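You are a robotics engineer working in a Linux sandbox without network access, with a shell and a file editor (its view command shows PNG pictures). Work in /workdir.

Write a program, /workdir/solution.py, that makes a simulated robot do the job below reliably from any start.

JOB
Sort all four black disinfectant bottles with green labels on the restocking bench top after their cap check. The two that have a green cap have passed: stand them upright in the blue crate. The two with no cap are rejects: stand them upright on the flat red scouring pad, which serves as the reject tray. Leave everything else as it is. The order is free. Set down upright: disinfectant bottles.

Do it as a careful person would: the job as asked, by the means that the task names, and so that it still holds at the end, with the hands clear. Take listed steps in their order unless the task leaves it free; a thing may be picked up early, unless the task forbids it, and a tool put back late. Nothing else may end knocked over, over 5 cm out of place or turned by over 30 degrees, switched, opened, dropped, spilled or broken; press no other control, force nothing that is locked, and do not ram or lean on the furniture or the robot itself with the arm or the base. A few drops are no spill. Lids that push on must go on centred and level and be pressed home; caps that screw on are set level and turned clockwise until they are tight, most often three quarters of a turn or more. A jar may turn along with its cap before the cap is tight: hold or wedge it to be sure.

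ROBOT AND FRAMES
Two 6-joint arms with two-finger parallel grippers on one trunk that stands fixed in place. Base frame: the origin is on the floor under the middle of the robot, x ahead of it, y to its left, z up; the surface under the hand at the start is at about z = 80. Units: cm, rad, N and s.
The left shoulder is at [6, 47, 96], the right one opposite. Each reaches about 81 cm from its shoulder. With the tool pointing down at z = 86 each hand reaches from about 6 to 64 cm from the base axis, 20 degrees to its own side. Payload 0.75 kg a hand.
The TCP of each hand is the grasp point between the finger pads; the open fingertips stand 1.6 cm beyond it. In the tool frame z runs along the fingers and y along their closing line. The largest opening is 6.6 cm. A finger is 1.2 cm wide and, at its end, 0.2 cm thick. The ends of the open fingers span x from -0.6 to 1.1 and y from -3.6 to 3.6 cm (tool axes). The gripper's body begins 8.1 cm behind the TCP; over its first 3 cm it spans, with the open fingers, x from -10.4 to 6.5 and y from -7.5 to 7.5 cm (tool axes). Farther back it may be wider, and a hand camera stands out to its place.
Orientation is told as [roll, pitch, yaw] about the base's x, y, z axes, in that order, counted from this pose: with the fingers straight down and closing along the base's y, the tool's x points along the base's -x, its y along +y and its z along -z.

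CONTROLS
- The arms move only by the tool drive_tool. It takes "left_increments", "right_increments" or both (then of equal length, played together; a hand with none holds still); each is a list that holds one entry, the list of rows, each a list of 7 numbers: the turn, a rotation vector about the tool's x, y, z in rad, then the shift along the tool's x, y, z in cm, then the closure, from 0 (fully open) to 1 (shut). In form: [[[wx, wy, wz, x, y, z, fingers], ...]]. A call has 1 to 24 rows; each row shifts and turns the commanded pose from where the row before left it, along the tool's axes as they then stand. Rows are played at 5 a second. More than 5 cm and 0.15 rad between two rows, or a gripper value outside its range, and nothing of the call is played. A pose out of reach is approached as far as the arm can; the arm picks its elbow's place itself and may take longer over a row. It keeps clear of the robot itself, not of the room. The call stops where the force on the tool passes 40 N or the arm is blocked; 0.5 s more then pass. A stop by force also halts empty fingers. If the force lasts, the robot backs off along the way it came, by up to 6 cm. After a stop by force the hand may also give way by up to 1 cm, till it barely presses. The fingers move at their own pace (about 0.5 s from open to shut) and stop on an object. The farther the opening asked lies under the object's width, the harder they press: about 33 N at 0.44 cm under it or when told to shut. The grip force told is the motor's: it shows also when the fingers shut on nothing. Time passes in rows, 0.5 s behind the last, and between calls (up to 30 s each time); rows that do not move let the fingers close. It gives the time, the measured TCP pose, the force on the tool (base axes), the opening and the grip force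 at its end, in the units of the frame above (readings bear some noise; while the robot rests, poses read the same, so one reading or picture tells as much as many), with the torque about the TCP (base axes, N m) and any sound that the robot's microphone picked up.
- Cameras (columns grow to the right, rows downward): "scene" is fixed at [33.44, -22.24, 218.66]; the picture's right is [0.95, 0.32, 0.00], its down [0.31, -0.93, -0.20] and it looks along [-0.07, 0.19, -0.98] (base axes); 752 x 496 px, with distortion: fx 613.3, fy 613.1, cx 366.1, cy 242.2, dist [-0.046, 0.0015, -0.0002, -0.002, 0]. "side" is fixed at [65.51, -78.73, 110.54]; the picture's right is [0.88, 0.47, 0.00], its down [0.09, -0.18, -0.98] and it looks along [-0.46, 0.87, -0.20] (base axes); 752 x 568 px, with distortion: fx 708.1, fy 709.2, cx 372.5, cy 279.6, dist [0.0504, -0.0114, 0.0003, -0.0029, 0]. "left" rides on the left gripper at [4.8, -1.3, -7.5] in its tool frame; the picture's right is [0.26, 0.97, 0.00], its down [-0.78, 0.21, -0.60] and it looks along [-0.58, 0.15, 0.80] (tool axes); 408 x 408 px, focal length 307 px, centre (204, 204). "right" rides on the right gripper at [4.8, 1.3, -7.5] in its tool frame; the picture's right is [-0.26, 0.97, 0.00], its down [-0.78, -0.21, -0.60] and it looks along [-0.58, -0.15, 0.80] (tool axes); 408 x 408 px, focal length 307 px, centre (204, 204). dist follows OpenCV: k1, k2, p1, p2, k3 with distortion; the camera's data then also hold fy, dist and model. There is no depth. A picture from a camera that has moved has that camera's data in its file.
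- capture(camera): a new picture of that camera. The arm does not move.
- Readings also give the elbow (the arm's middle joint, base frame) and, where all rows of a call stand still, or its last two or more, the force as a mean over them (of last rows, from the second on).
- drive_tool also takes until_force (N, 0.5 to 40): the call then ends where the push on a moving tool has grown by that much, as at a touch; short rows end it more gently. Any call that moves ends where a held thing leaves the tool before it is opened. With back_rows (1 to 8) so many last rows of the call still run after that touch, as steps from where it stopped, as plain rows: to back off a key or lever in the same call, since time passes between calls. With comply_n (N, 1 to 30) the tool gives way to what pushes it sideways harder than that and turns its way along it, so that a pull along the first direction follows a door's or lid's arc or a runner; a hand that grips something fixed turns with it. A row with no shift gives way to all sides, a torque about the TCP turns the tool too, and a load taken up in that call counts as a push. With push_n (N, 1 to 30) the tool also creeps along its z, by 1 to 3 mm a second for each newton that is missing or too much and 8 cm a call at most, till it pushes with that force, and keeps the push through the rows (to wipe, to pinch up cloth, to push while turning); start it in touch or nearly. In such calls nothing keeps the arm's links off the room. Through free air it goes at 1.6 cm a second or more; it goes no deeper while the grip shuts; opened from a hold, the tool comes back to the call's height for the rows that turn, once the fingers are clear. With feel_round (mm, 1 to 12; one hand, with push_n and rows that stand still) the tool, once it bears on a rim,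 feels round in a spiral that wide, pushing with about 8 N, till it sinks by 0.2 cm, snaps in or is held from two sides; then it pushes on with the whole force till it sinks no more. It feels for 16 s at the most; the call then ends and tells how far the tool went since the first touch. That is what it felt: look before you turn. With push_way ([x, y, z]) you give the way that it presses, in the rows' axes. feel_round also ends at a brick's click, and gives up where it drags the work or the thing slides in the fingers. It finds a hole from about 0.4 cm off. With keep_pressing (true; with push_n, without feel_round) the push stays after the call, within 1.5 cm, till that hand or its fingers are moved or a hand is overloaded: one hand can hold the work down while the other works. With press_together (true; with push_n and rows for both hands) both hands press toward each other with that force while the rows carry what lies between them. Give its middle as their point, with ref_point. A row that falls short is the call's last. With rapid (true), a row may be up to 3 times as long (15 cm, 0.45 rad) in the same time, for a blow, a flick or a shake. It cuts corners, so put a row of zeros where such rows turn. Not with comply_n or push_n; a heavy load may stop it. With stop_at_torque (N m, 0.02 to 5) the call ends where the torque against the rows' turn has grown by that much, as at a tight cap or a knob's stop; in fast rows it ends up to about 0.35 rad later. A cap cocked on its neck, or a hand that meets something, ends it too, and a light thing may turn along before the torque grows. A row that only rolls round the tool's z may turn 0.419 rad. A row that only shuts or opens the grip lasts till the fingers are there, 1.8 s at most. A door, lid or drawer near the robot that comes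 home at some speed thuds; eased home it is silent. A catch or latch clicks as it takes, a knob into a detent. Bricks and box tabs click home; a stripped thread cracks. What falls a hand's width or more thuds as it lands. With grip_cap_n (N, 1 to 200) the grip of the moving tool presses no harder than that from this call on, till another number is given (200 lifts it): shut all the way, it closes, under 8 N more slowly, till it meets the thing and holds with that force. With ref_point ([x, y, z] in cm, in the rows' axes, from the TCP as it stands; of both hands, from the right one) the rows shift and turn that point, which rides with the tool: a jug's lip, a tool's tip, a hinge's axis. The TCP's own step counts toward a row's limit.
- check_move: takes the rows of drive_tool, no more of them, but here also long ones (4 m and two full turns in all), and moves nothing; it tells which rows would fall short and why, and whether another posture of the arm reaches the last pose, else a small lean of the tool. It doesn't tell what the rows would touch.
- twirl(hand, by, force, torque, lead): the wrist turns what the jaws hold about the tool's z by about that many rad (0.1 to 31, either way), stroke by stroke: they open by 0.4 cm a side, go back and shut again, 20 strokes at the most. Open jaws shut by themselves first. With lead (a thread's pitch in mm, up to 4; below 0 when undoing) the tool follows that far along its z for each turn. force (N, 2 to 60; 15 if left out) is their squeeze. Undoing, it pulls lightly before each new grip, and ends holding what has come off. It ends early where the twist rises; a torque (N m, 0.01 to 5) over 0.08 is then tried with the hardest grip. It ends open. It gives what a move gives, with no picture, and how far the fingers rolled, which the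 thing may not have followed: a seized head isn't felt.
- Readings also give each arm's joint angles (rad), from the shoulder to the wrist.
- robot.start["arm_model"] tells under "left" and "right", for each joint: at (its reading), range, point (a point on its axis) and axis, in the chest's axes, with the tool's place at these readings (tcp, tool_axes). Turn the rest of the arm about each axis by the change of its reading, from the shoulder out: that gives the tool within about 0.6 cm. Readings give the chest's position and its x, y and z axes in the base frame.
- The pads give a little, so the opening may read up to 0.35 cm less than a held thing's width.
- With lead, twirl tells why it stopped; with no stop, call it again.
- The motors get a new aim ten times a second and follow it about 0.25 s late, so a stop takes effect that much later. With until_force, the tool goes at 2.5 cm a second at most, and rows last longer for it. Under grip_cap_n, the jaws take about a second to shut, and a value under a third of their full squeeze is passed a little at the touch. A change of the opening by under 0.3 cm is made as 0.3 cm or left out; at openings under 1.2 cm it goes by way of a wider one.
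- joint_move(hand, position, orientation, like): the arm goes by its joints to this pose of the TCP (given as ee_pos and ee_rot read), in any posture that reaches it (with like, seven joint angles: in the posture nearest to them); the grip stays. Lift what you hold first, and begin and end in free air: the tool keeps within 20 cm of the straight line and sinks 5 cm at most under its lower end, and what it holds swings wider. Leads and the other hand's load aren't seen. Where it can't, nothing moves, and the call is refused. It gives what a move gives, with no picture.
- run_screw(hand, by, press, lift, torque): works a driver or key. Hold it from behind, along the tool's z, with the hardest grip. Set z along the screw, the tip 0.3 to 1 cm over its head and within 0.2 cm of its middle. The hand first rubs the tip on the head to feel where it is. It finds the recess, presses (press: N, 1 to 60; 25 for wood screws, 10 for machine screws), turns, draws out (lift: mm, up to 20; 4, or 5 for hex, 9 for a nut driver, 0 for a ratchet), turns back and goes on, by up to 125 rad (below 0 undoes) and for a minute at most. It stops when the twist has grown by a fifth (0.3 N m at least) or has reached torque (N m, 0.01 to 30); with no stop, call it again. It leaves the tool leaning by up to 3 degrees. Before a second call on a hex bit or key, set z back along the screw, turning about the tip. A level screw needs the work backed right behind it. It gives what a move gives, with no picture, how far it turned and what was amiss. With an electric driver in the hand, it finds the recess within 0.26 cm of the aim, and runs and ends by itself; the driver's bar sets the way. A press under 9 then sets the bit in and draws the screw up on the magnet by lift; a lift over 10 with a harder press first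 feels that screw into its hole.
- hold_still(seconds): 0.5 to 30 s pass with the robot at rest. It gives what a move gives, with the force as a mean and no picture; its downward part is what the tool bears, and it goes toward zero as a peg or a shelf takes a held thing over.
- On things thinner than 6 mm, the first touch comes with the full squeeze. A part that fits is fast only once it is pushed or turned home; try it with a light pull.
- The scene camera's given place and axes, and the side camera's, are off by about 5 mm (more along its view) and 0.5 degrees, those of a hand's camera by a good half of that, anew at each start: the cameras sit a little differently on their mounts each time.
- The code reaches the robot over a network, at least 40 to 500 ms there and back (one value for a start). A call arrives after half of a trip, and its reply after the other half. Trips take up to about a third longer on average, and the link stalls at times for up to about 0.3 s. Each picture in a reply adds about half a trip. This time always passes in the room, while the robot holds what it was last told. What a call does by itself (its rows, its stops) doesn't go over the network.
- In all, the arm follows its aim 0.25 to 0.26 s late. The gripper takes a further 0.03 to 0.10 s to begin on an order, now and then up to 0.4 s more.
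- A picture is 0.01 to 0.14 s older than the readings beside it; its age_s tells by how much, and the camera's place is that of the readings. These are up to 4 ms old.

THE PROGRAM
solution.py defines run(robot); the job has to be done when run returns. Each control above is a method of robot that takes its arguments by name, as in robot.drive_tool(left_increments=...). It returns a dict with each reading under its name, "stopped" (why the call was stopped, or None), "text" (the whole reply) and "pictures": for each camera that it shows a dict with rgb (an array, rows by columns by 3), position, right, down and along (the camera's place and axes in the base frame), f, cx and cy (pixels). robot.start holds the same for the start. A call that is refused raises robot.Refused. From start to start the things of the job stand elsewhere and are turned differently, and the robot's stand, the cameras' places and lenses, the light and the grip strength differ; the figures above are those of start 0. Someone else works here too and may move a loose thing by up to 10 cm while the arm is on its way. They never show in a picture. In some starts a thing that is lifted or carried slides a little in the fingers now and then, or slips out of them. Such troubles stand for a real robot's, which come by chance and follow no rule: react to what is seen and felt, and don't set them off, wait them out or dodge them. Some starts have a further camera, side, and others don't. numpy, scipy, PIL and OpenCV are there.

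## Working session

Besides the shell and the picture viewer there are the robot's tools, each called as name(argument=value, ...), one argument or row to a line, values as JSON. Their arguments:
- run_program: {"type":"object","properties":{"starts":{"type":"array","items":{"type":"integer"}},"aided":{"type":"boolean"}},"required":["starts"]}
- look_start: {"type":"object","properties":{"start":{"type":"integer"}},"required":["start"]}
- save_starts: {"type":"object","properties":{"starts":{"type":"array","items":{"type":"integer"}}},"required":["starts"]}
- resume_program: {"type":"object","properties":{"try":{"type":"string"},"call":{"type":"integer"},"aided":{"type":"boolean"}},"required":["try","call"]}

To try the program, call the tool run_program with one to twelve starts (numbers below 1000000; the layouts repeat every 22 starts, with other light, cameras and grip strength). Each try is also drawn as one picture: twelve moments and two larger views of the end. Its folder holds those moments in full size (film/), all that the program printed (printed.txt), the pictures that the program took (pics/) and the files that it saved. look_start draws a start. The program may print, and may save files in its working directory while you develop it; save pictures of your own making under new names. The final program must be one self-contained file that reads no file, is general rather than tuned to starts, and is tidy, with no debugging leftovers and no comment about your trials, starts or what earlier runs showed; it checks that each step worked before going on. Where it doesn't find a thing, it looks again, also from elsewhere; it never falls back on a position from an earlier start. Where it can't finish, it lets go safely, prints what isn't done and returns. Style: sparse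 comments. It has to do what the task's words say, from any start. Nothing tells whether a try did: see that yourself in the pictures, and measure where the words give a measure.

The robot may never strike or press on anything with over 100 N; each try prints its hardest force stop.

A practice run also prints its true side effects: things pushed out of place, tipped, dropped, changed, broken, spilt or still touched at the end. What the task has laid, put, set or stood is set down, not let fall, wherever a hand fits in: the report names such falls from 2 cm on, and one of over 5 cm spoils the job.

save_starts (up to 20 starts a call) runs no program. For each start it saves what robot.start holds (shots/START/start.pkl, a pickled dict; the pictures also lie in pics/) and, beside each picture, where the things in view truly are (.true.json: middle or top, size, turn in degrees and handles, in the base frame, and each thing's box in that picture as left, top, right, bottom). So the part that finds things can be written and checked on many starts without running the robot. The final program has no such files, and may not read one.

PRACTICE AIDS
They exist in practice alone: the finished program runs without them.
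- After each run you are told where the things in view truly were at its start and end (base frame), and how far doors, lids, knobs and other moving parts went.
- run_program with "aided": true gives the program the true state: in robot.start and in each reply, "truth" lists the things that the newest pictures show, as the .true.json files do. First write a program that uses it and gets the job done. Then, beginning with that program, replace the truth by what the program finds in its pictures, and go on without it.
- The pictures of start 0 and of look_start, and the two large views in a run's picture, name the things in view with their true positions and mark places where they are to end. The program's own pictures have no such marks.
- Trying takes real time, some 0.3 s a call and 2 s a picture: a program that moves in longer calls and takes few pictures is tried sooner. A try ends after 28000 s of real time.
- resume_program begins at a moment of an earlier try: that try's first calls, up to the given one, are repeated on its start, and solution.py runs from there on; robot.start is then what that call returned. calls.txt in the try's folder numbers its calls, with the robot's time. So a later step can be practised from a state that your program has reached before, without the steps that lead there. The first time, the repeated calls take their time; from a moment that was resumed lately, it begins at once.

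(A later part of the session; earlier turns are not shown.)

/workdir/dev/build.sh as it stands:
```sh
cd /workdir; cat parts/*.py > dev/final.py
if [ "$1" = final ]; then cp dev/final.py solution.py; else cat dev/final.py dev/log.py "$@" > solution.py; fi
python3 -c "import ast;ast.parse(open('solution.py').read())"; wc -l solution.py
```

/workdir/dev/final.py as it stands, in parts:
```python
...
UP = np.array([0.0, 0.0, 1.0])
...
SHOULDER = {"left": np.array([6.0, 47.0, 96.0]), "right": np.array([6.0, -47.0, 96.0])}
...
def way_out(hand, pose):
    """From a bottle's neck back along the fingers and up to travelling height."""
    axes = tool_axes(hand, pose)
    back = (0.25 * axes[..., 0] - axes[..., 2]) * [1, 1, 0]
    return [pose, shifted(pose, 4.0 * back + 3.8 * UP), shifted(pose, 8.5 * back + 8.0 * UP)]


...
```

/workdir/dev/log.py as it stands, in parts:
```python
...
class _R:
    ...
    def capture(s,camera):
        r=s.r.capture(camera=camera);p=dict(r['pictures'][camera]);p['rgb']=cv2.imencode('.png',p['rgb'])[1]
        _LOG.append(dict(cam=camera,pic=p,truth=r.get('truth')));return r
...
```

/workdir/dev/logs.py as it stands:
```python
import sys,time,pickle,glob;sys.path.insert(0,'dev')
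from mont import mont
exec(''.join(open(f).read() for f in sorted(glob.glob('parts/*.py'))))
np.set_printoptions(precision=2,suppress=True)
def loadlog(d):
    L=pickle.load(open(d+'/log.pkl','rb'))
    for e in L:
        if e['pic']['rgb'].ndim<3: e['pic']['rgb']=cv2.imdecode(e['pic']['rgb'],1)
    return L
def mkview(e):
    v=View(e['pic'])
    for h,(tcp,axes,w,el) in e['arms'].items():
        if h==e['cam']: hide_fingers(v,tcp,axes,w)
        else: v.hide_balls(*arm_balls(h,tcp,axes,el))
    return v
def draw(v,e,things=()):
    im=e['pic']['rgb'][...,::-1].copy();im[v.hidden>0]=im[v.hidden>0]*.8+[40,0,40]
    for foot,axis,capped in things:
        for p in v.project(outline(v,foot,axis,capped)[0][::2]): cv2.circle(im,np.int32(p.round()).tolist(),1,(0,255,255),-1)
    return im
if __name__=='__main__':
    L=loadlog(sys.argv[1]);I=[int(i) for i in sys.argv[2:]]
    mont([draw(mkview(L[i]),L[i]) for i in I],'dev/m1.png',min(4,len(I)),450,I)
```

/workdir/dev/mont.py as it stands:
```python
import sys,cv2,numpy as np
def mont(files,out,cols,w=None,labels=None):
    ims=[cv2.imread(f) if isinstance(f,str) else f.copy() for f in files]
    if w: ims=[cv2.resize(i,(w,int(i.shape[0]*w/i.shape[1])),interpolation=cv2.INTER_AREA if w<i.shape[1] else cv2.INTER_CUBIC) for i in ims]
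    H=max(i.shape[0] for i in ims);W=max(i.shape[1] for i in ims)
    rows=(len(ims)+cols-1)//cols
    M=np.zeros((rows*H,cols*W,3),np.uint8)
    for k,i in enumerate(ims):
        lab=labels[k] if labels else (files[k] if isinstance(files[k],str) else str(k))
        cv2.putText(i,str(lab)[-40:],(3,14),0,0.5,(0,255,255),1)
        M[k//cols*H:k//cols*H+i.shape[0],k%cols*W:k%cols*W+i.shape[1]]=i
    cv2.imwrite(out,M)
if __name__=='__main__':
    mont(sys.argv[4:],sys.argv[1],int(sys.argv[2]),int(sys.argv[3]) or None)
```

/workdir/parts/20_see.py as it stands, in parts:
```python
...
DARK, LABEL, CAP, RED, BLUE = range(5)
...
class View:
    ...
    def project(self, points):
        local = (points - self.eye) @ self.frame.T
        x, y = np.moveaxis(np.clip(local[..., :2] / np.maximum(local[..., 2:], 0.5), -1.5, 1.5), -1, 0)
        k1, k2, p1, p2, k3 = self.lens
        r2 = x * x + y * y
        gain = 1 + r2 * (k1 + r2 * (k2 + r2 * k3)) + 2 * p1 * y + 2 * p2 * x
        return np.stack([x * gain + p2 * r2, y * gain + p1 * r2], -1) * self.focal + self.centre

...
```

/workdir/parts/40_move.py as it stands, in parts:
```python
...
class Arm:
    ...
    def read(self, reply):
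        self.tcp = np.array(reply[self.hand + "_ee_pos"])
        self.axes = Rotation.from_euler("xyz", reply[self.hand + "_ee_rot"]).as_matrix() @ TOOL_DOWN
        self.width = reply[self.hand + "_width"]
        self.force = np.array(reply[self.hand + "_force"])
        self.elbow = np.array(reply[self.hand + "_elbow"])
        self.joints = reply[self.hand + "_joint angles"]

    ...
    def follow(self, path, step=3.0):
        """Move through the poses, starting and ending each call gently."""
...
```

View /workdir/dev/m1.png

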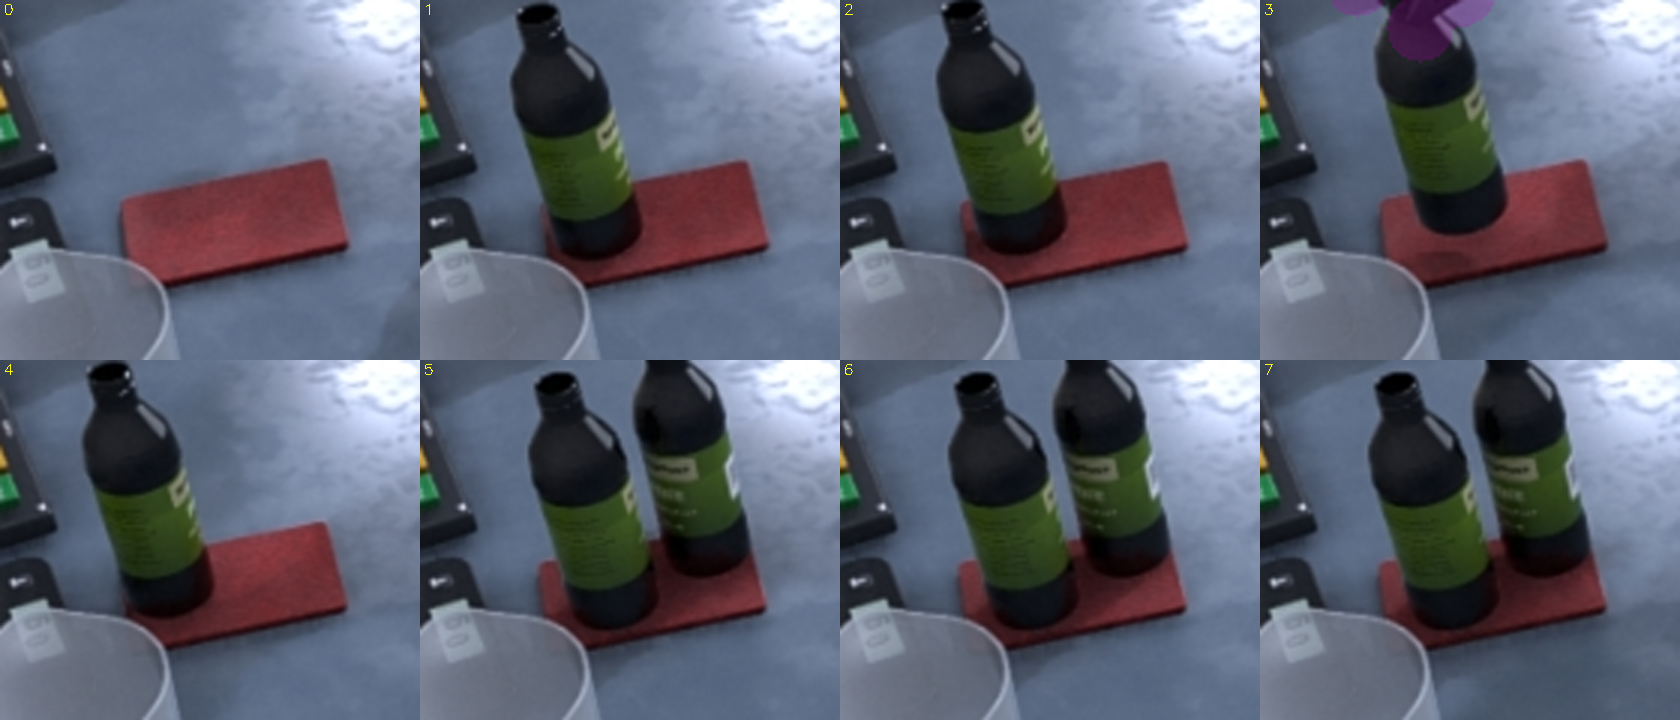

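View /workdir/runs/009_start106/film.png

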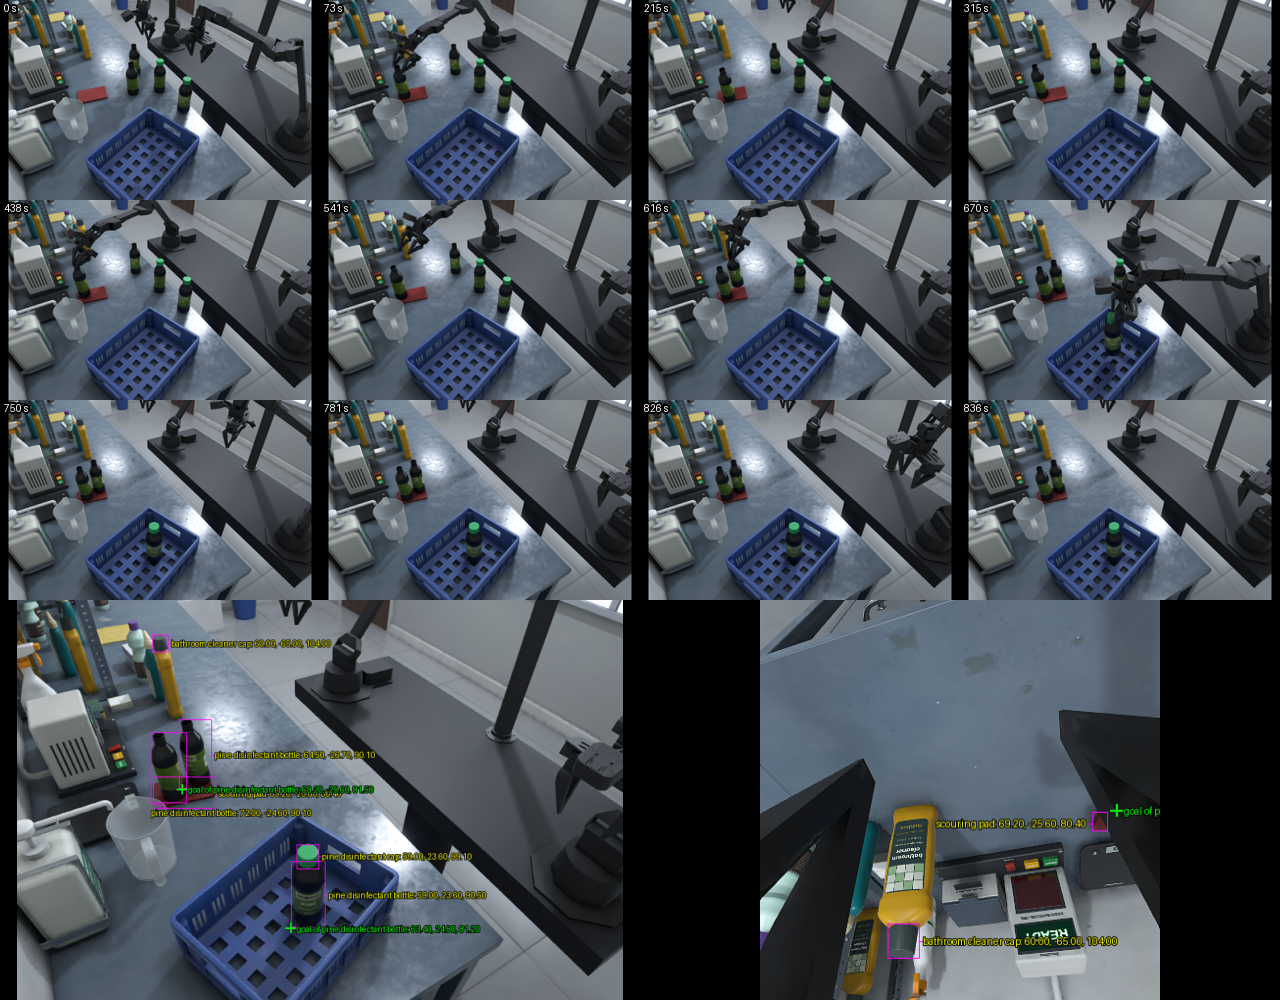

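```bash
cd /workdir && cat > dev/t1.py <<'E'
import sys;sys.path.insert(0,'dev')
from logs import *
L=loadlog('runs/009_start106')
ims=[]
for i in [0,10,54,128]:
    v=mkview(L[i]);c=v.project(np.array([69,-25.7,85.])).astype(int)
    hidden = v.hidden | (v.maps[..., [LABEL, CAP, BLUE]].max(-1) > 0.4) | (v.maps[..., DARK] > 1.3)
    for m in (v.maps[...,RED]/1.5,hidden):
        im=np.uint8(np.clip(m,0,1)*255)[...,None].repeat(3,2)[max(c[1]-60,0):c[1]+60,c[0]-70:c[0]+70]
        ims.append(cv2.resize(im,None,fx=3,fy=3,interpolation=cv2.INTER_NEAREST))
mont(ims,'dev/m1.png',4,420,list(range(8)))
mont([draw(mkview(L[i]),L[i]) for i in (142,145,146,147)],'dev/m2.png',2,700,[142,145,146,147])
E
python3 dev/t1.py; grep -n -i -E "left the tool|stopped" runs/009_start106/calls.txt | cut -c1-200; wc -l runs/009_start106/calls.txt; head -5 runs/009_start106/calls.txt; awk '$0 ~ /./' runs/009_start106/calls.txt | tail -90 | head -30 | cut -c1-200
```

```text
558 runs/009_start106/calls.txt
1 4.3 s drive_tool
2 5.2 s joint_move
3 8.5 s drive_tool
4 9.4 s joint_move
5 9.5 s capture
469 663.4 s capture
470 666.4 s drive_tool
471 666.6 s capture
472 669.7 s drive_tool
473 669.9 s capture
474 670.2 s capture
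475 672.9 s drive_tool
476 673.8 s drive_tool
477 674.6 s drive_tool
478 675.5 s drive_tool
479 676.4 s drive_tool
480 677.3 s drive_tool
481 678.1 s drive_tool
482 679.0 s drive_tool
483 680.3 s drive_tool
484 680.4 s capture
485 683.5 s drive_tool
486 687.4 s drive_tool
487 687.6 s capture
488 692.9 s drive_tool
489 696.4 s drive_tool
490 696.5 s capture
491 696.9 s capture
492 700.1 s drive_tool
493 701.2 s drive_tool
494 701.4 s capture
495 703.9 s drive_tool
496 705.0 s drive_tool
497 705.1 s capture
498 707.3 s drive_tool
```

View /workdir/dev/m1.png

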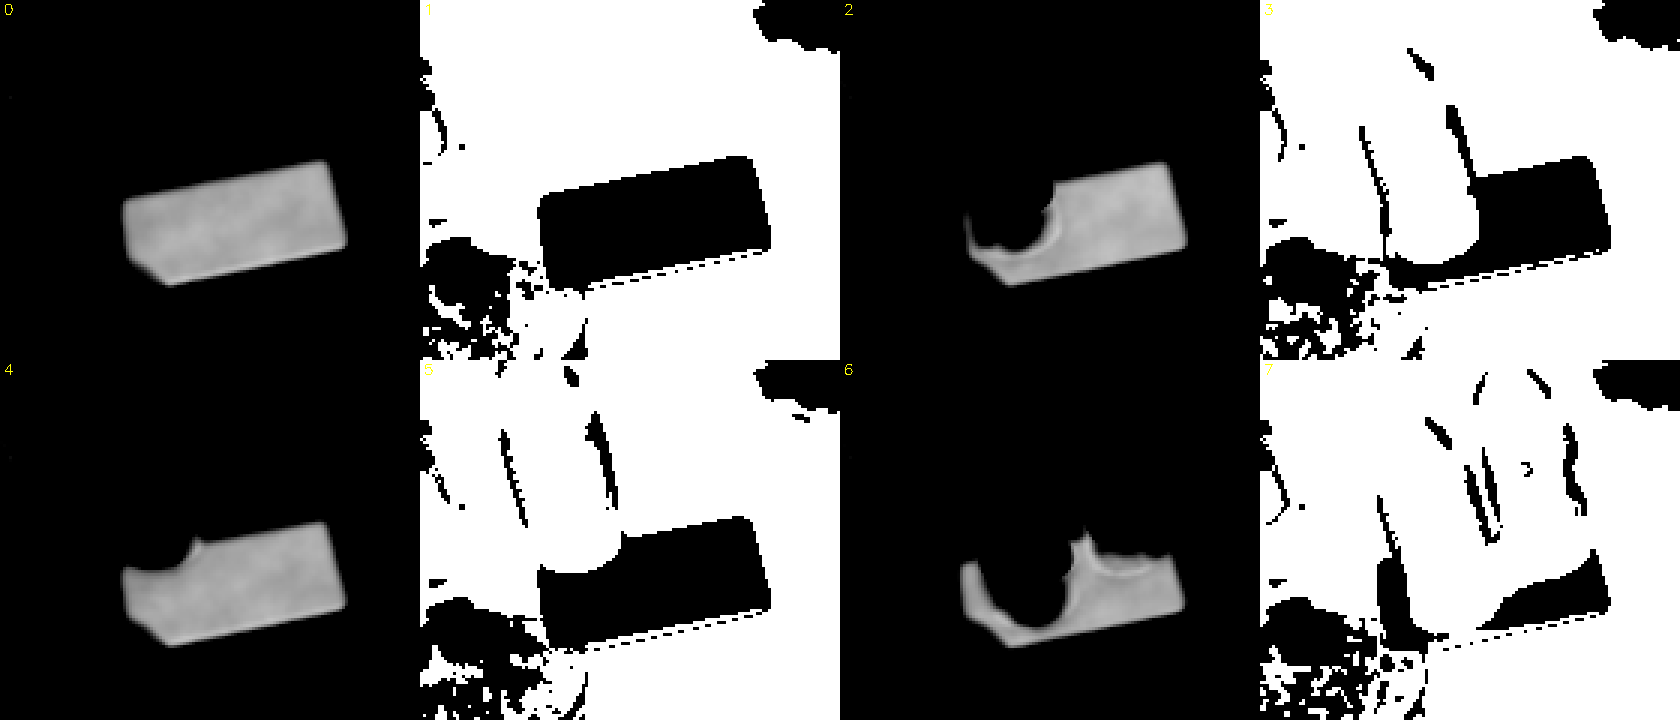

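View /workdir/dev/m2.png

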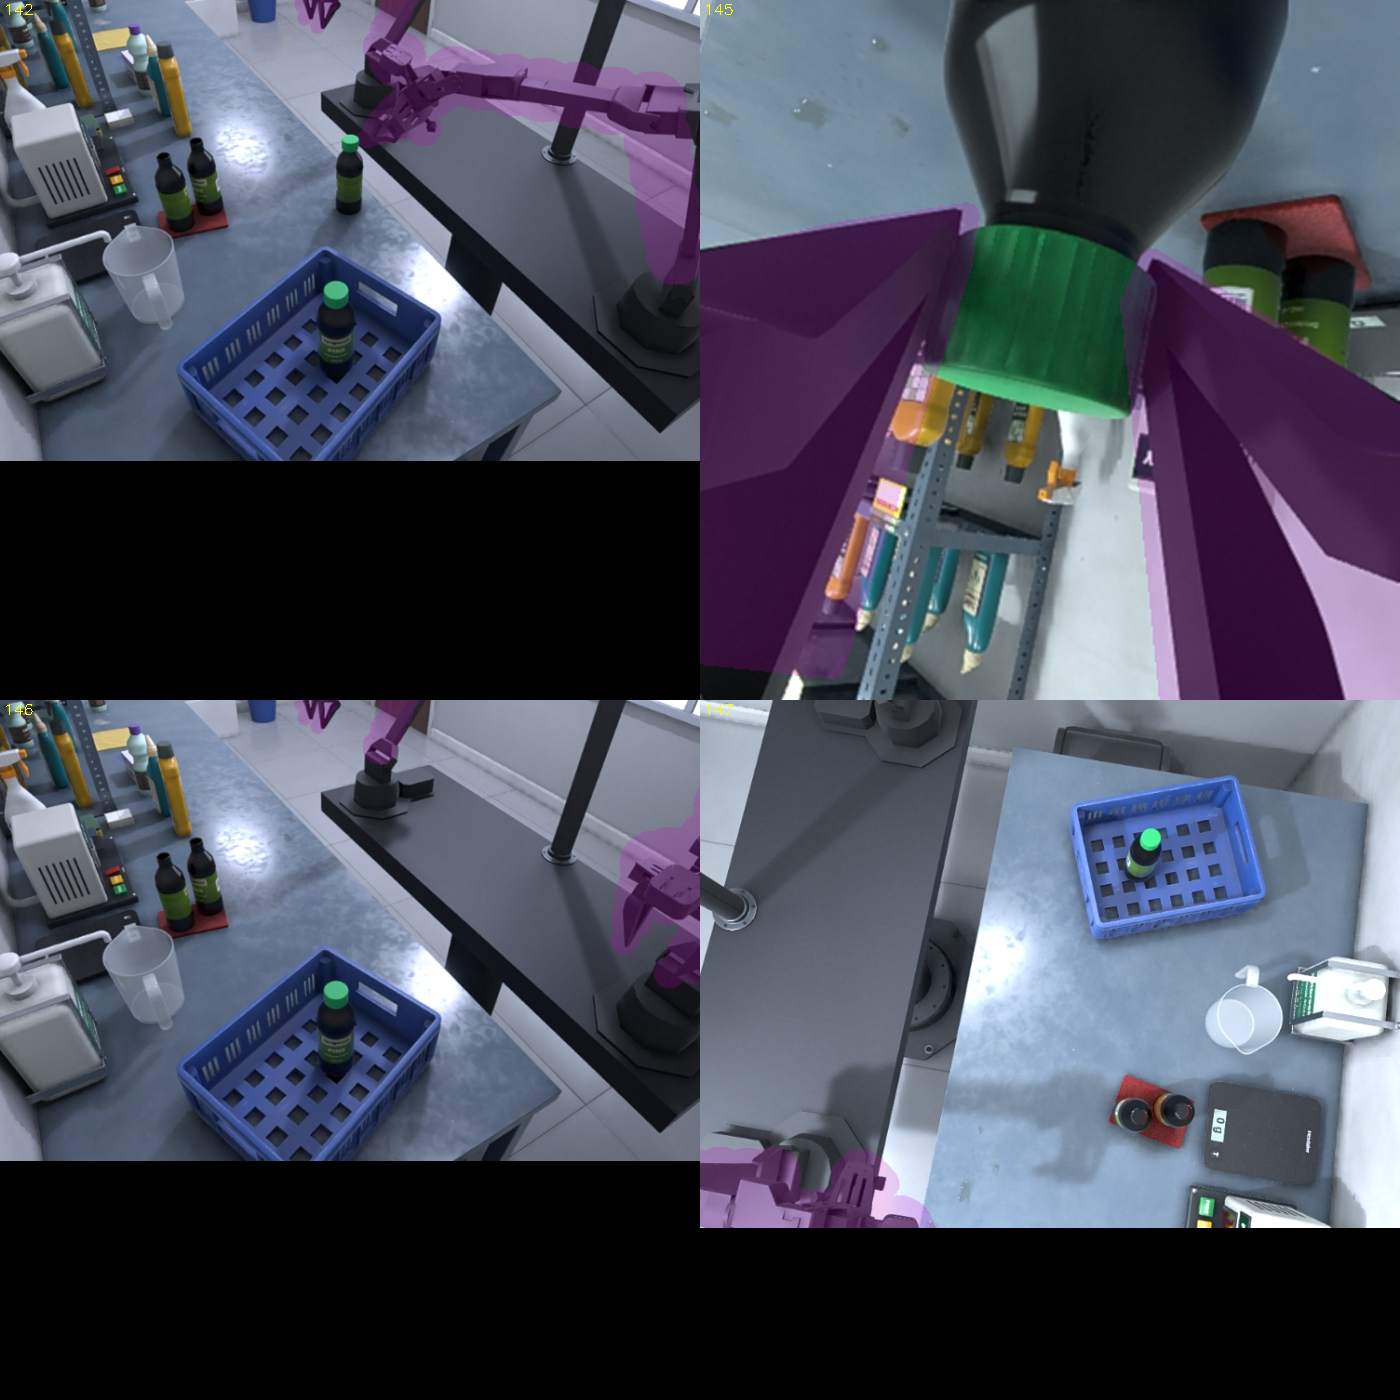

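```bash
cd /workdir && sed -n 496,508p runs/009_start106/calls.txt; cat > dev/exp2.py <<'E'

def _run(robot):
    arms = {hand: Arm(robot, hand) for hand in SHOULDER}
    arm=arms['left'];arm.closure=1.0
    print(robot.start['text'][:900])
    def snap(tag):
        for c in ('scene','left'):
            r=robot.r.capture(camera=c);cv2.imwrite(f'z_{tag}_{c}.png',r['pictures'][c]['rgb'][...,::-1])
            if c=='scene': print(tag,arm.tcp,arm.width,[(t.get('name'),t.get('middle')) for t in r.get('truth',[]) if 'pine' in str(t)])
    snap(0)
    p=way_out(arm.hand,arm.pose)
    arm.follow(p[1:],1.5);snap(1)
E
sh dev/build.sh dev/exp2.py
```

```text
496 705.0 s drive_tool
497 705.1 s capture
498 707.3 s drive_tool
499 709.8 s drive_tool
500 709.9 s capture
501 712.6 s drive_tool
502 713.8 s drive_tool
503 716.9 s drive_tool
504 720.3 s drive_tool
505 723.9 s drive_tool
506 724.9 s joint_move
507 725.0 s capture
508 726.8 s capture
1165 solution.py
```

resume_program(
  try="009_start106",
  call=501,
  aided=true,
)

```text
start 106: the program crashed; ended at 714 s after 3 calls; force stops 1, the hardest at 40 N; side effects: pine tipped; picture: runs/010_start106/film.png
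truly, at the start (base frame, cm): pine disinfectant bottle middle [32.8, 6.4, 89.3], turned 119.0 degrees; crate top [63.4, 24.8, 81.2], turned 21.0 degrees; pine disinfectant bottle middle [35.7, -12.1, 89.3], turned -70.0 degrees; pine disinfectant bottle middle [49.0, -17.2, 89.3], turned -88.0 degrees; scouring pad middle [69.0, -25.7, 80.5], turned -11.0 degrees; pine disinfectant bottle middle [40.2, -32.9, 89.3], turned 122.0 degrees; pine disinfectant cap middle [32.8, 6.4, 97.9], turned 119.0 degrees; pine disinfectant cap middle [35.7, -12.1, 97.9], turned -70.0 degrees
truly, at the end (base frame, cm): pine disinfectant bottle middle [59.0, 23.6, 90.5], turned 153.0 degrees; crate top [63.4, 24.8, 81.2], turned 21.0 degrees; pine disinfectant bottle middle [28.3, -22.0, 3.0], turned -1.0 degrees; pine disinfectant bottle middle [72.0, -24.6, 90.1], turned -88.0 degrees; scouring pad middle [69.2, -25.6, 80.4], turned -11.0 degrees; pine disinfectant bottle middle [64.5, -26.7, 90.1], turned 125.0 degrees; bathroom cleaner cap middle [60.0, -65.0, 104.0], turned -95.0 degrees; pine disinfectant cap middle [59.0, 23.6, 99.1], turned 153.0 degrees
truly, parts that move: kitchen scale tare button slides from 0 (shut) to 2 (open) mm: -0 at the start, -0 to -0 on the way, -0 at the end; print key slides from 0 (shut) to 4 (open) mm: -0 at the start, -0 to -0 on the way, -0 at the end; clear key slides from 0 (shut) to 4 (open) mm: -0 at the start, -0 to -0 on the way, -0 at the end; checker power switch turns from 8 (shut) to -8 (open) degrees: -8 at the start, -8 to -8 on the way, -8 at the end; floor soap pump slides from 0 (shut) to 30 (open) mm: -0 at the start, -0 to -0 on the way, -0 at the end; label printer lid turns from 0 (shut) to 105 (open) degrees: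 -0 at the start, -0 to -0 on the way, -0 at the end
time: 712.6
left_ee_pos: [35.55, -11.38, 101.84]
left_ee_rot: [-0.002, -0.723, -1.102]
left_force: [1.2, -4.3, 1.8]
left_ft_torque: [0.18, 0.05, -0.01]
left_width: 0.0
left_gripper_force: 23.5
left_joint angles: [1.103, 0.618, 0.0, 0.96, 0.0, 0.843, 0.0]
left_elbow: [16.01, 27.19, 117.0]
right_ee_pos: [25.05, -47.03, 111.7]
right_ee_rot: [-0.002, -0.194, 0.0]
right_force: [1.4, -0.3, 0.0]
right_ft_torque: [0.04, 0.0, 0.02]
right_width: 6.58
right_gripper_force: 0.0
right_joint angles: [-0.002, -0.66, 0.0, 1.962, 0.0, 1.648, -0.002]
right_elbow: [-7.71, -47.02, 123.3]
left joints allow a turn about the tool's z of: [2.967, -2.967]
chest position: [-0.02, -0.0, 96.0]
chest axes: [[1.0, 0.0, 0.0], [0.0, 1.0, 0.0], [0.0, 0.0, 1.0]]
heard: thud
stops so far: 1, the hardest at 40 N
stopped in row 4 (left hand): the held thing left the tool; the commanded pose is now the measured one
0 [ 35.55 -11.38 101.84] 0.0 [('pine disinfectant bottle', None), ('pine disinfectant bottle', None), ('pine disinfectant bottle', None), ('pine disinfectant bottle', None), ('pine disinfectant cap', None), ('pine disinfectant cap', None)]
Traceback (most recent call last):
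  File "solution.py", line 1151, in run
    try: _run(_R(robot))
         ~~~~^^^^^^^^^^^
  File "solution.py", line 1165, in _run
    arm.follow(p[1:],1.5);snap(1)
    ~~~~~~~~~~^^^^^^^^^^^
  File "solution.py", line 764, in follow
    self.drive(np.stack([np.interp(at, done, column) for column in path.T], -1))
    ~~~~~~~~~~^^^^^^^^^^^^^^^^^^^^^^^^^^^^^^^^^^^^^^^^^^^^^^^^^^^^^^^^^^^^^^^^^^
  File "solution.py", line 750, in drive
    raise Interrupted(trouble)
<run_path>.Interrupted: stopped in row 1 (left hand): the held thing left the tool; the commanded pose is now the measured one
```

```bash
cd /workdir && ls runs/010_start106 runs/010_start106/film; python3 -c "
import sys;sys.path.insert(0,'dev')
from mont import mont
import cv2
mont([cv2.imread('runs/010_start106/z_0_scene.png'),cv2.imread('runs/010_start106/z_0_left.png')],'dev/m1.png',2,700,[0,1])"
```

```text
runs/010_start106:
calls.txt
film
film.png
log.pkl
pics
printed.txt
solution.py
trace.txt
z_0_left.png
z_0_scene.png

runs/010_start106/film:
00_0s.png
01_27s.png
02_70s.png
03_95s.png
04_140s.png
05_176s.png
06_247s.png
07_310s.png
08_428s.png
09_533s.png
10_700s.png
11_714s.png
```

View /workdir/dev/m1.png

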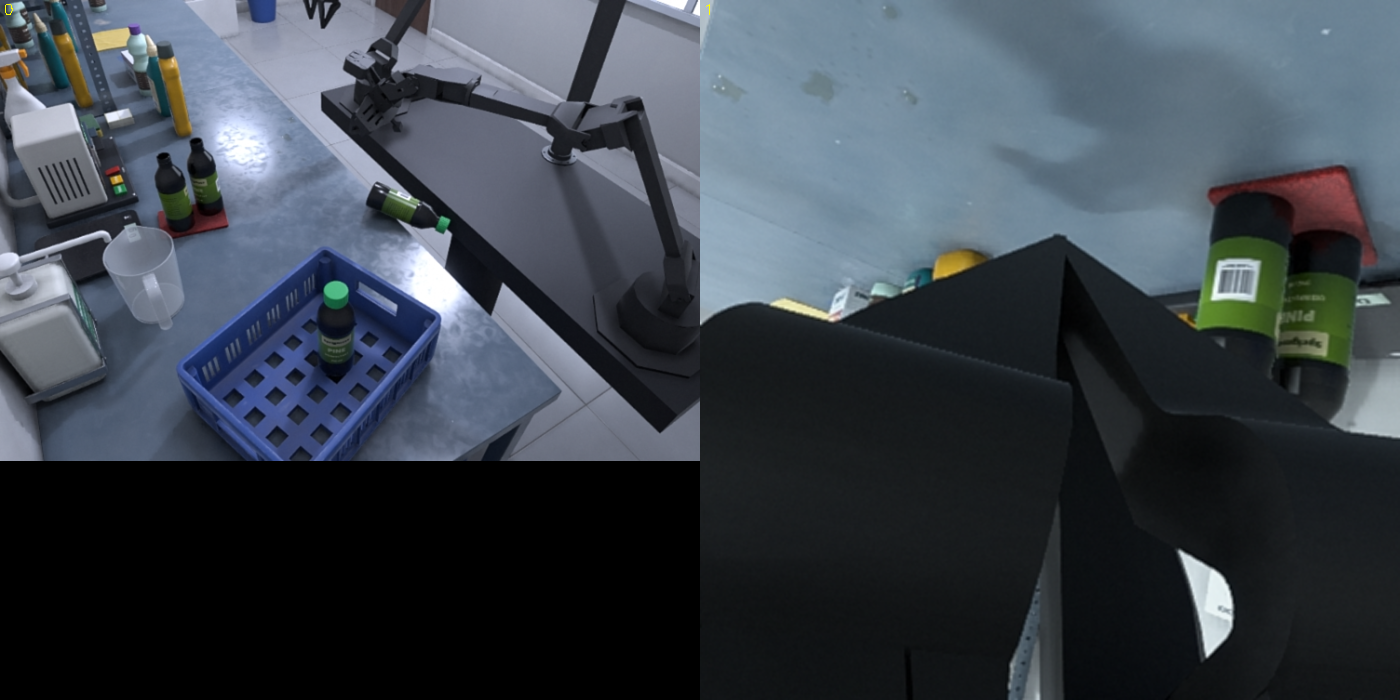

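```bash
cd /workdir && cat > dev/exp2.py <<'E'

def _run(robot):
    arms = {hand: Arm(robot, hand) for hand in SHOULDER}
    arm=arms['left']
    def snap(tag):
        r=robot.r.capture(camera='scene')
        print(tag,arm.tcp,arm.width,[{k:v for k,v in t.items() if k not in('name','box','size')} for t in r.get('truth',[]) if 'pine disinfectant cap' in str(t)])
    def go(rows):
        r=robot.drive_tool(left_increments=[[list(map(float,x)) for x in rows]]);arm.read(r)
        print(arm.tcp,arm.width,r['left_gripper_force'],r['stopped'],r.get('heard'));return r['stopped']
    snap(0)
    for w in (4.4,3.4,3.05):
        c=1-w/6.6;print(w);go([[0]*6+[c]]*2)
    up=arm.axes.T@UP
    for k in range(3):
        if go([np.r_[0,0,0,s*up,c] for s in (.25,.5,.75,.75,.75,.75,.5,.25)]): break
    snap(1);robot.hold_still(seconds=2);snap(2)
E
sh dev/build.sh dev/exp2.py
```

```text
1170 solution.py
```

resume_program(
  try="009_start106",
  call=497,
  aided=true,
)

```text
start 106: the program ran to its end; ended at 717 s after 9 calls; force stops 1, the hardest at 40 N; side effects: pine tipped; pine was dropped, not set down; picture: runs/011_start106/film.png
truly, at the start (base frame, cm): pine disinfectant bottle middle [32.8, 6.4, 89.3], turned 119.0 degrees; crate top [63.4, 24.8, 81.2], turned 21.0 degrees; pine disinfectant bottle middle [35.7, -12.1, 89.3], turned -70.0 degrees; pine disinfectant bottle middle [49.0, -17.2, 89.3], turned -88.0 degrees; scouring pad middle [69.0, -25.7, 80.5], turned -11.0 degrees; pine disinfectant bottle middle [40.2, -32.9, 89.3], turned 122.0 degrees; pine disinfectant cap middle [32.8, 6.4, 97.9], turned 119.0 degrees; pine disinfectant cap middle [35.7, -12.1, 97.9], turned -70.0 degrees
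truly, at the end (base frame, cm): pine disinfectant bottle middle [59.0, 23.6, 90.5], turned 153.0 degrees; crate top [63.4, 24.8, 81.2], turned 21.0 degrees; pine disinfectant bottle middle [29.0, -9.7, 3.0], turned 1.0 degrees; pine disinfectant bottle middle [72.0, -24.6, 90.1], turned -88.0 degrees; scouring pad middle [69.2, -25.6, 80.4], turned -11.0 degrees; pine disinfectant bottle middle [64.5, -26.7, 90.1], turned 125.0 degrees; bathroom cleaner cap middle [60.0, -65.0, 104.0], turned -95.0 degrees; pine disinfectant cap middle [59.0, 23.6, 99.1], turned 153.0 degrees
truly, parts that move: kitchen scale tare button slides from 0 (shut) to 2 (open) mm: -0 at the start, -0 to -0 on the way, -0 at the end; print key slides from 0 (shut) to 4 (open) mm: -0 at the start, -0 to -0 on the way, -0 at the end; clear key slides from 0 (shut) to 4 (open) mm: -0 at the start, -0 to -0 on the way, -0 at the end; checker power switch turns from 8 (shut) to -8 (open) degrees: -8 at the start, -8 to -8 on the way, -8 at the end; floor soap pump slides from 0 (shut) to 30 (open) mm: -0 at the start, -0 to -0 on the way, -0 at the end; label printer lid turns from 0 (shut) to 105 (open) degrees: -0 at the start, -0 to -0 on the way, -0 at the end
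0 [ 35.49 -11.42  97.77] 6.6 [{'centre': [35.7, -12.1, 97.9], 'yaw': -70.0, 'tilt': 0, 'foot_top_z': [96.8, 99.0]}, {'centre': [59.0, 23.6, 99.1], 'yaw': 153.0, 'tilt': 0, 'foot_top_z': [98.0, 100.2]}]
4.4
[ 35.58 -11.52  97.86] 4.39 0.1 None None
3.4
[ 35.61 -11.5   97.87] 3.52 8.2 None None
3.05
[ 35.62 -11.51  97.86] 3.47 30.3 None None
[ 35.77 -11.37 100.59] 3.47 29.8 None None
[ 35.86 -11.51 104.13] 3.02 0.0 stopped in row 6 (left hand): the held thing left the tool; the commanded pose is now the measured one thud, thud, thud
1 [ 35.86 -11.51 104.13] 3.02 [{'centre': [59.0, 23.6, 99.1], 'yaw': 153.0, 'tilt': 0, 'foot_top_z': [98.0, 100.2]}]
2 [ 35.86 -11.51 104.13] 3.02 [{'centre': [59.0, 23.6, 99.1], 'yaw': 153.0, 'tilt': 0, 'foot_top_z': [98.0, 100.2]}]
```

```bash
cd /workdir && cat > dev/exp2.py <<'E'

def _run(robot):
    arms = {hand: Arm(robot, hand) for hand in SHOULDER}
    arm=arms['left']
    def snap(tag):
        r=robot.r.capture(camera='scene');arm.read(r)
        print(tag,r['time'],arm.tcp,arm.width,r['left_gripper_force'],arm.force,[(t['centre'],t['tilt']) for t in r.get('truth',[]) if 'pine' in str(t) and t['centre'][0]<50])
    def go(rows,**k):
        r=robot.drive_tool(left_increments=[[list(map(float,x)) for x in rows]],**k);arm.read(r)
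        return r['stopped']
    snap(0)
    c=1-3.05/6.6;go([[0]*6+[c]]*2)
    up=arm.axes.T@UP
    go([np.r_[0,0,0,s*up,c] for s in (.25,.5,.75,.75,.5,.25)]);snap(1)
    for k in range(12):
        s=go([np.r_[0,0,0,.5*up,c]])
        snap(k)
        if s: break
        snap(k)
    snap(1)
E
sh dev/build.sh dev/exp2.py
```

```text
1173 solution.py
```

resume_program(
  try="009_start106",
  call=497,
  aided=true,
)

```text
start 106: the program crashed; ended at 706 s after 1 calls; force stops 0; side effects: none; picture: runs/012_start106/film.png
truly, at the start (base frame, cm): pine disinfectant bottle middle [32.8, 6.4, 89.3], turned 119.0 degrees; crate top [63.4, 24.8, 81.2], turned 21.0 degrees; pine disinfectant bottle middle [35.7, -12.1, 89.3], turned -70.0 degrees; pine disinfectant bottle middle [49.0, -17.2, 89.3], turned -88.0 degrees; scouring pad middle [69.0, -25.7, 80.5], turned -11.0 degrees; pine disinfectant bottle middle [40.2, -32.9, 89.3], turned 122.0 degrees; pine disinfectant cap middle [32.8, 6.4, 97.9], turned 119.0 degrees; pine disinfectant cap middle [35.7, -12.1, 97.9], turned -70.0 degrees
truly, at the end (base frame, cm): pine disinfectant bottle middle [59.0, 23.6, 90.5], turned 153.0 degrees; crate top [63.4, 24.8, 81.2], turned 21.0 degrees; pine disinfectant bottle middle [35.7, -12.1, 89.3], turned -70.0 degrees; pine disinfectant bottle middle [72.0, -24.6, 90.1], turned -88.0 degrees; scouring pad middle [69.2, -25.6, 80.4], turned -11.0 degrees; pine disinfectant bottle middle [64.5, -26.7, 90.1], turned 125.0 degrees; pine disinfectant cap middle [35.7, -12.1, 97.9], turned -70.0 degrees; bathroom cleaner cap middle [60.0, -65.0, 104.0], turned -95.0 degrees; pine disinfectant cap middle [59.0, 23.6, 99.1], turned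 153.0 degrees
Traceback (most recent call last):
  File "solution.py", line 1151, in run
    try: _run(_R(robot))
         ~~~~^^^^^^^^^^^
  File "solution.py", line 1164, in _run
    snap(0)
    ~~~~^^^
  File "solution.py", line 1159, in snap
    r=robot.r.capture(camera='scene');arm.read(r)
                                      ~~~~~~~~^^^
  File "solution.py", line 720, in read
    self.tcp = np.array(reply[self.hand + "_ee_pos"])
                        ~~~~~^^^^^^^^^^^^^^^^^^^^^^^
KeyError: 'left_ee_pos'
```

```bash
cd /workdir && sed -i "s/;arm.read(r)\$/;0/; s/r\['time'\],//; s/r\['left_gripper_force'\],//; s/\*\*k);0/**k);arm.read(r)/" dev/exp2.py && cat dev/exp2.py | sed -n 4,11p && sh dev/build.sh dev/exp2.py
```

```text
    arm=arms['left']
    def snap(tag):
        r=robot.r.capture(camera='scene');0
        print(tag,arm.tcp,arm.width,arm.force,[(t['centre'],t['tilt']) for t in r.get('truth',[]) if 'pine' in str(t) and t['centre'][0]<50])
    def go(rows,**k):
        r=robot.drive_tool(left_increments=[[list(map(float,x)) for x in rows]],**k);arm.read(r)
        return r['stopped']
    snap(0)
1173 solution.py
```

resume_program(
  try="009_start106",
  call=497,
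  aided=true,
)

```text
start 106: the program ran to its end; ended at 727 s after 41 calls; force stops 0; side effects: pine/cap is still touched; picture: runs/013_start106/film.png
truly, at the start (base frame, cm): pine disinfectant bottle middle [32.8, 6.4, 89.3], turned 119.0 degrees; crate top [63.4, 24.8, 81.2], turned 21.0 degrees; pine disinfectant bottle middle [35.7, -12.1, 89.3], turned -70.0 degrees; pine disinfectant bottle middle [49.0, -17.2, 89.3], turned -88.0 degrees; scouring pad middle [69.0, -25.7, 80.5], turned -11.0 degrees; pine disinfectant bottle middle [40.2, -32.9, 89.3], turned 122.0 degrees; pine disinfectant cap middle [32.8, 6.4, 97.9], turned 119.0 degrees; pine disinfectant cap middle [35.7, -12.1, 97.9], turned -70.0 degrees
truly, at the end (base frame, cm): pine disinfectant bottle middle [59.0, 23.6, 90.5], turned 153.0 degrees; crate top [63.4, 24.8, 81.2], turned 21.0 degrees; pine disinfectant bottle middle [35.7, -11.9, 96.7], turned -69.0 degrees; pine disinfectant bottle middle [72.0, -24.6, 90.1], turned -88.0 degrees; scouring pad middle [69.2, -25.6, 80.4], turned -11.0 degrees; pine disinfectant bottle middle [64.5, -26.7, 90.1], turned 125.0 degrees; pine disinfectant cap middle [35.7, -12.1, 105.3], turned -69.0 degrees; bathroom cleaner cap middle [60.0, -65.0, 104.0], turned -95.0 degrees; pine disinfectant cap middle [59.0, 23.6, 99.1], turned 153.0 degrees

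0 [ 35.6  -11.47  99.74] 3.46 [-11.5  20.3 -10.1] [([35.6, -11.9, 91.2], 1), ([35.7, -12.1, 99.8], 1)]
1 [ 35.62 -11.46 100.11] 3.46 [-10.3  17.3  -9.8] [([35.6, -11.9, 91.5], 1), ([35.7, -12.1, 100.2], 1)]
1 [ 35.62 -11.46 100.11] 3.46 [-10.3  17.3  -9.8] [([35.6, -11.9, 91.5], 1), ([35.7, -12.1, 100.2], 1)]
2 [ 35.62 -11.45 100.35] 3.46 [ -9.3  18.4 -11.6] [([35.6, -11.9, 91.8], 2), ([35.7, -12.1, 100.4], 2)]
2 [ 35.62 -11.45 100.35] 3.46 [ -9.3  18.4 -11.6] [([35.6, -11.9, 91.8], 2), ([35.7, -12.1, 100.5], 2)]
3 [ 35.61 -11.42 100.65] 3.46 [ -9.2  15.7 -11.6] [([35.6, -11.8, 92.1], 2), ([35.7, -12.1, 100.7], 2)]
3 [ 35.61 -11.42 100.65] 3.46 [ -9.2  15.7 -11.6] [([35.6, -11.8, 92.1], 2), ([35.7, -12.1, 100.8], 2)]
4 [ 35.66 -11.5  101.5 ] 3.46 [ -9.8  17.7 -10.8] [([35.7, -12.0, 92.9], 1), ([35.7, -12.2, 101.6], 1)]
4 [ 35.66 -11.5  101.5 ] 3.46 [ -9.8  17.7 -10.8] [([35.7, -12.0, 92.9], 1), ([35.7, -12.2, 101.6], 1)]
5 [ 35.66 -11.46 101.69] 3.46 [ -8.6  17.1 -11.4] [([35.6, -11.9, 93.1], 2), ([35.7, -12.1, 101.8], 2)]
5 [ 35.66 -11.46 101.69] 3.46 [ -8.6  17.1 -11.4] [([35.6, -11.9, 93.1], 2), ([35.7, -12.1, 101.8], 2)]
6 [ 35.7  -11.49 102.36] 3.46 [-10.2  18.3 -12.2] [([35.7, -11.9, 93.8], 2), ([35.7, -12.2, 102.4], 2)]
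6 [ 35.7  -11.49 102.36] 3.46 [-10.2  18.3 -12.2] [([35.7, -11.9, 93.8], 2), ([35.7, -12.2, 102.5], 2)]
7 [ 35.69 -11.46 102.81] 3.46 [ -9.4  17.4 -12.6] [([35.7, -11.9, 94.3], 2), ([35.7, -12.1, 102.9], 2)]
7 [ 35.69 -11.46 102.81] 3.46 [ -9.4  17.4 -12.6] [([35.7, -11.9, 94.3], 2), ([35.7, -12.1, 102.9], 2)]
8 [ 35.7  -11.44 103.38] 3.46 [ -9.5  18.8 -12.5] [([35.7, -11.9, 94.9], 2), ([35.7, -12.1, 103.5], 2)]
8 [ 35.7  -11.44 103.38] 3.46 [ -9.5  18.8 -12.5] [([35.7, -11.9, 94.9], 1), ([35.7, -12.1, 103.5], 2)]
9 [ 35.71 -11.47 104.13] 3.46 [-10.6  20.1 -12.4] [([35.7, -11.9, 95.6], 1), ([35.7, -12.1, 104.3], 1)]
9 [ 35.71 -11.47 104.13] 3.46 [-10.6  20.1 -12.4] [([35.7, -12.0, 95.6], 1), ([35.7, -12.1, 104.3], 1)]
10 [ 35.72 -11.45 104.67] 3.46 [-12.2  20.6 -13.5] [([35.7, -11.9, 96.1], 1), ([35.7, -12.1, 104.7], 1)]
10 [ 35.72 -11.45 104.67] 3.46 [-12.2  20.6 -13.5] [([35.7, -11.9, 96.1], 1), ([35.7, -12.1, 104.8], 1)]
11 [ 35.7  -11.43 105.21] 3.46 [-11.2  22.1 -13.7] [([35.7, -11.9, 96.6], 1), ([35.7, -12.1, 105.3], 1)]
11 [ 35.7  -11.43 105.21] 3.46 [-11.2  22.1 -13.7] [([35.7, -11.9, 96.7], 1), ([35.7, -12.1, 105.3], 1)]
1 [ 35.7  -11.43 105.21] 3.46 [-11.2  22.1 -13.7] [([35.7, -11.9, 96.7], 1), ([35.7, -12.1, 105.3], 1)]
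```

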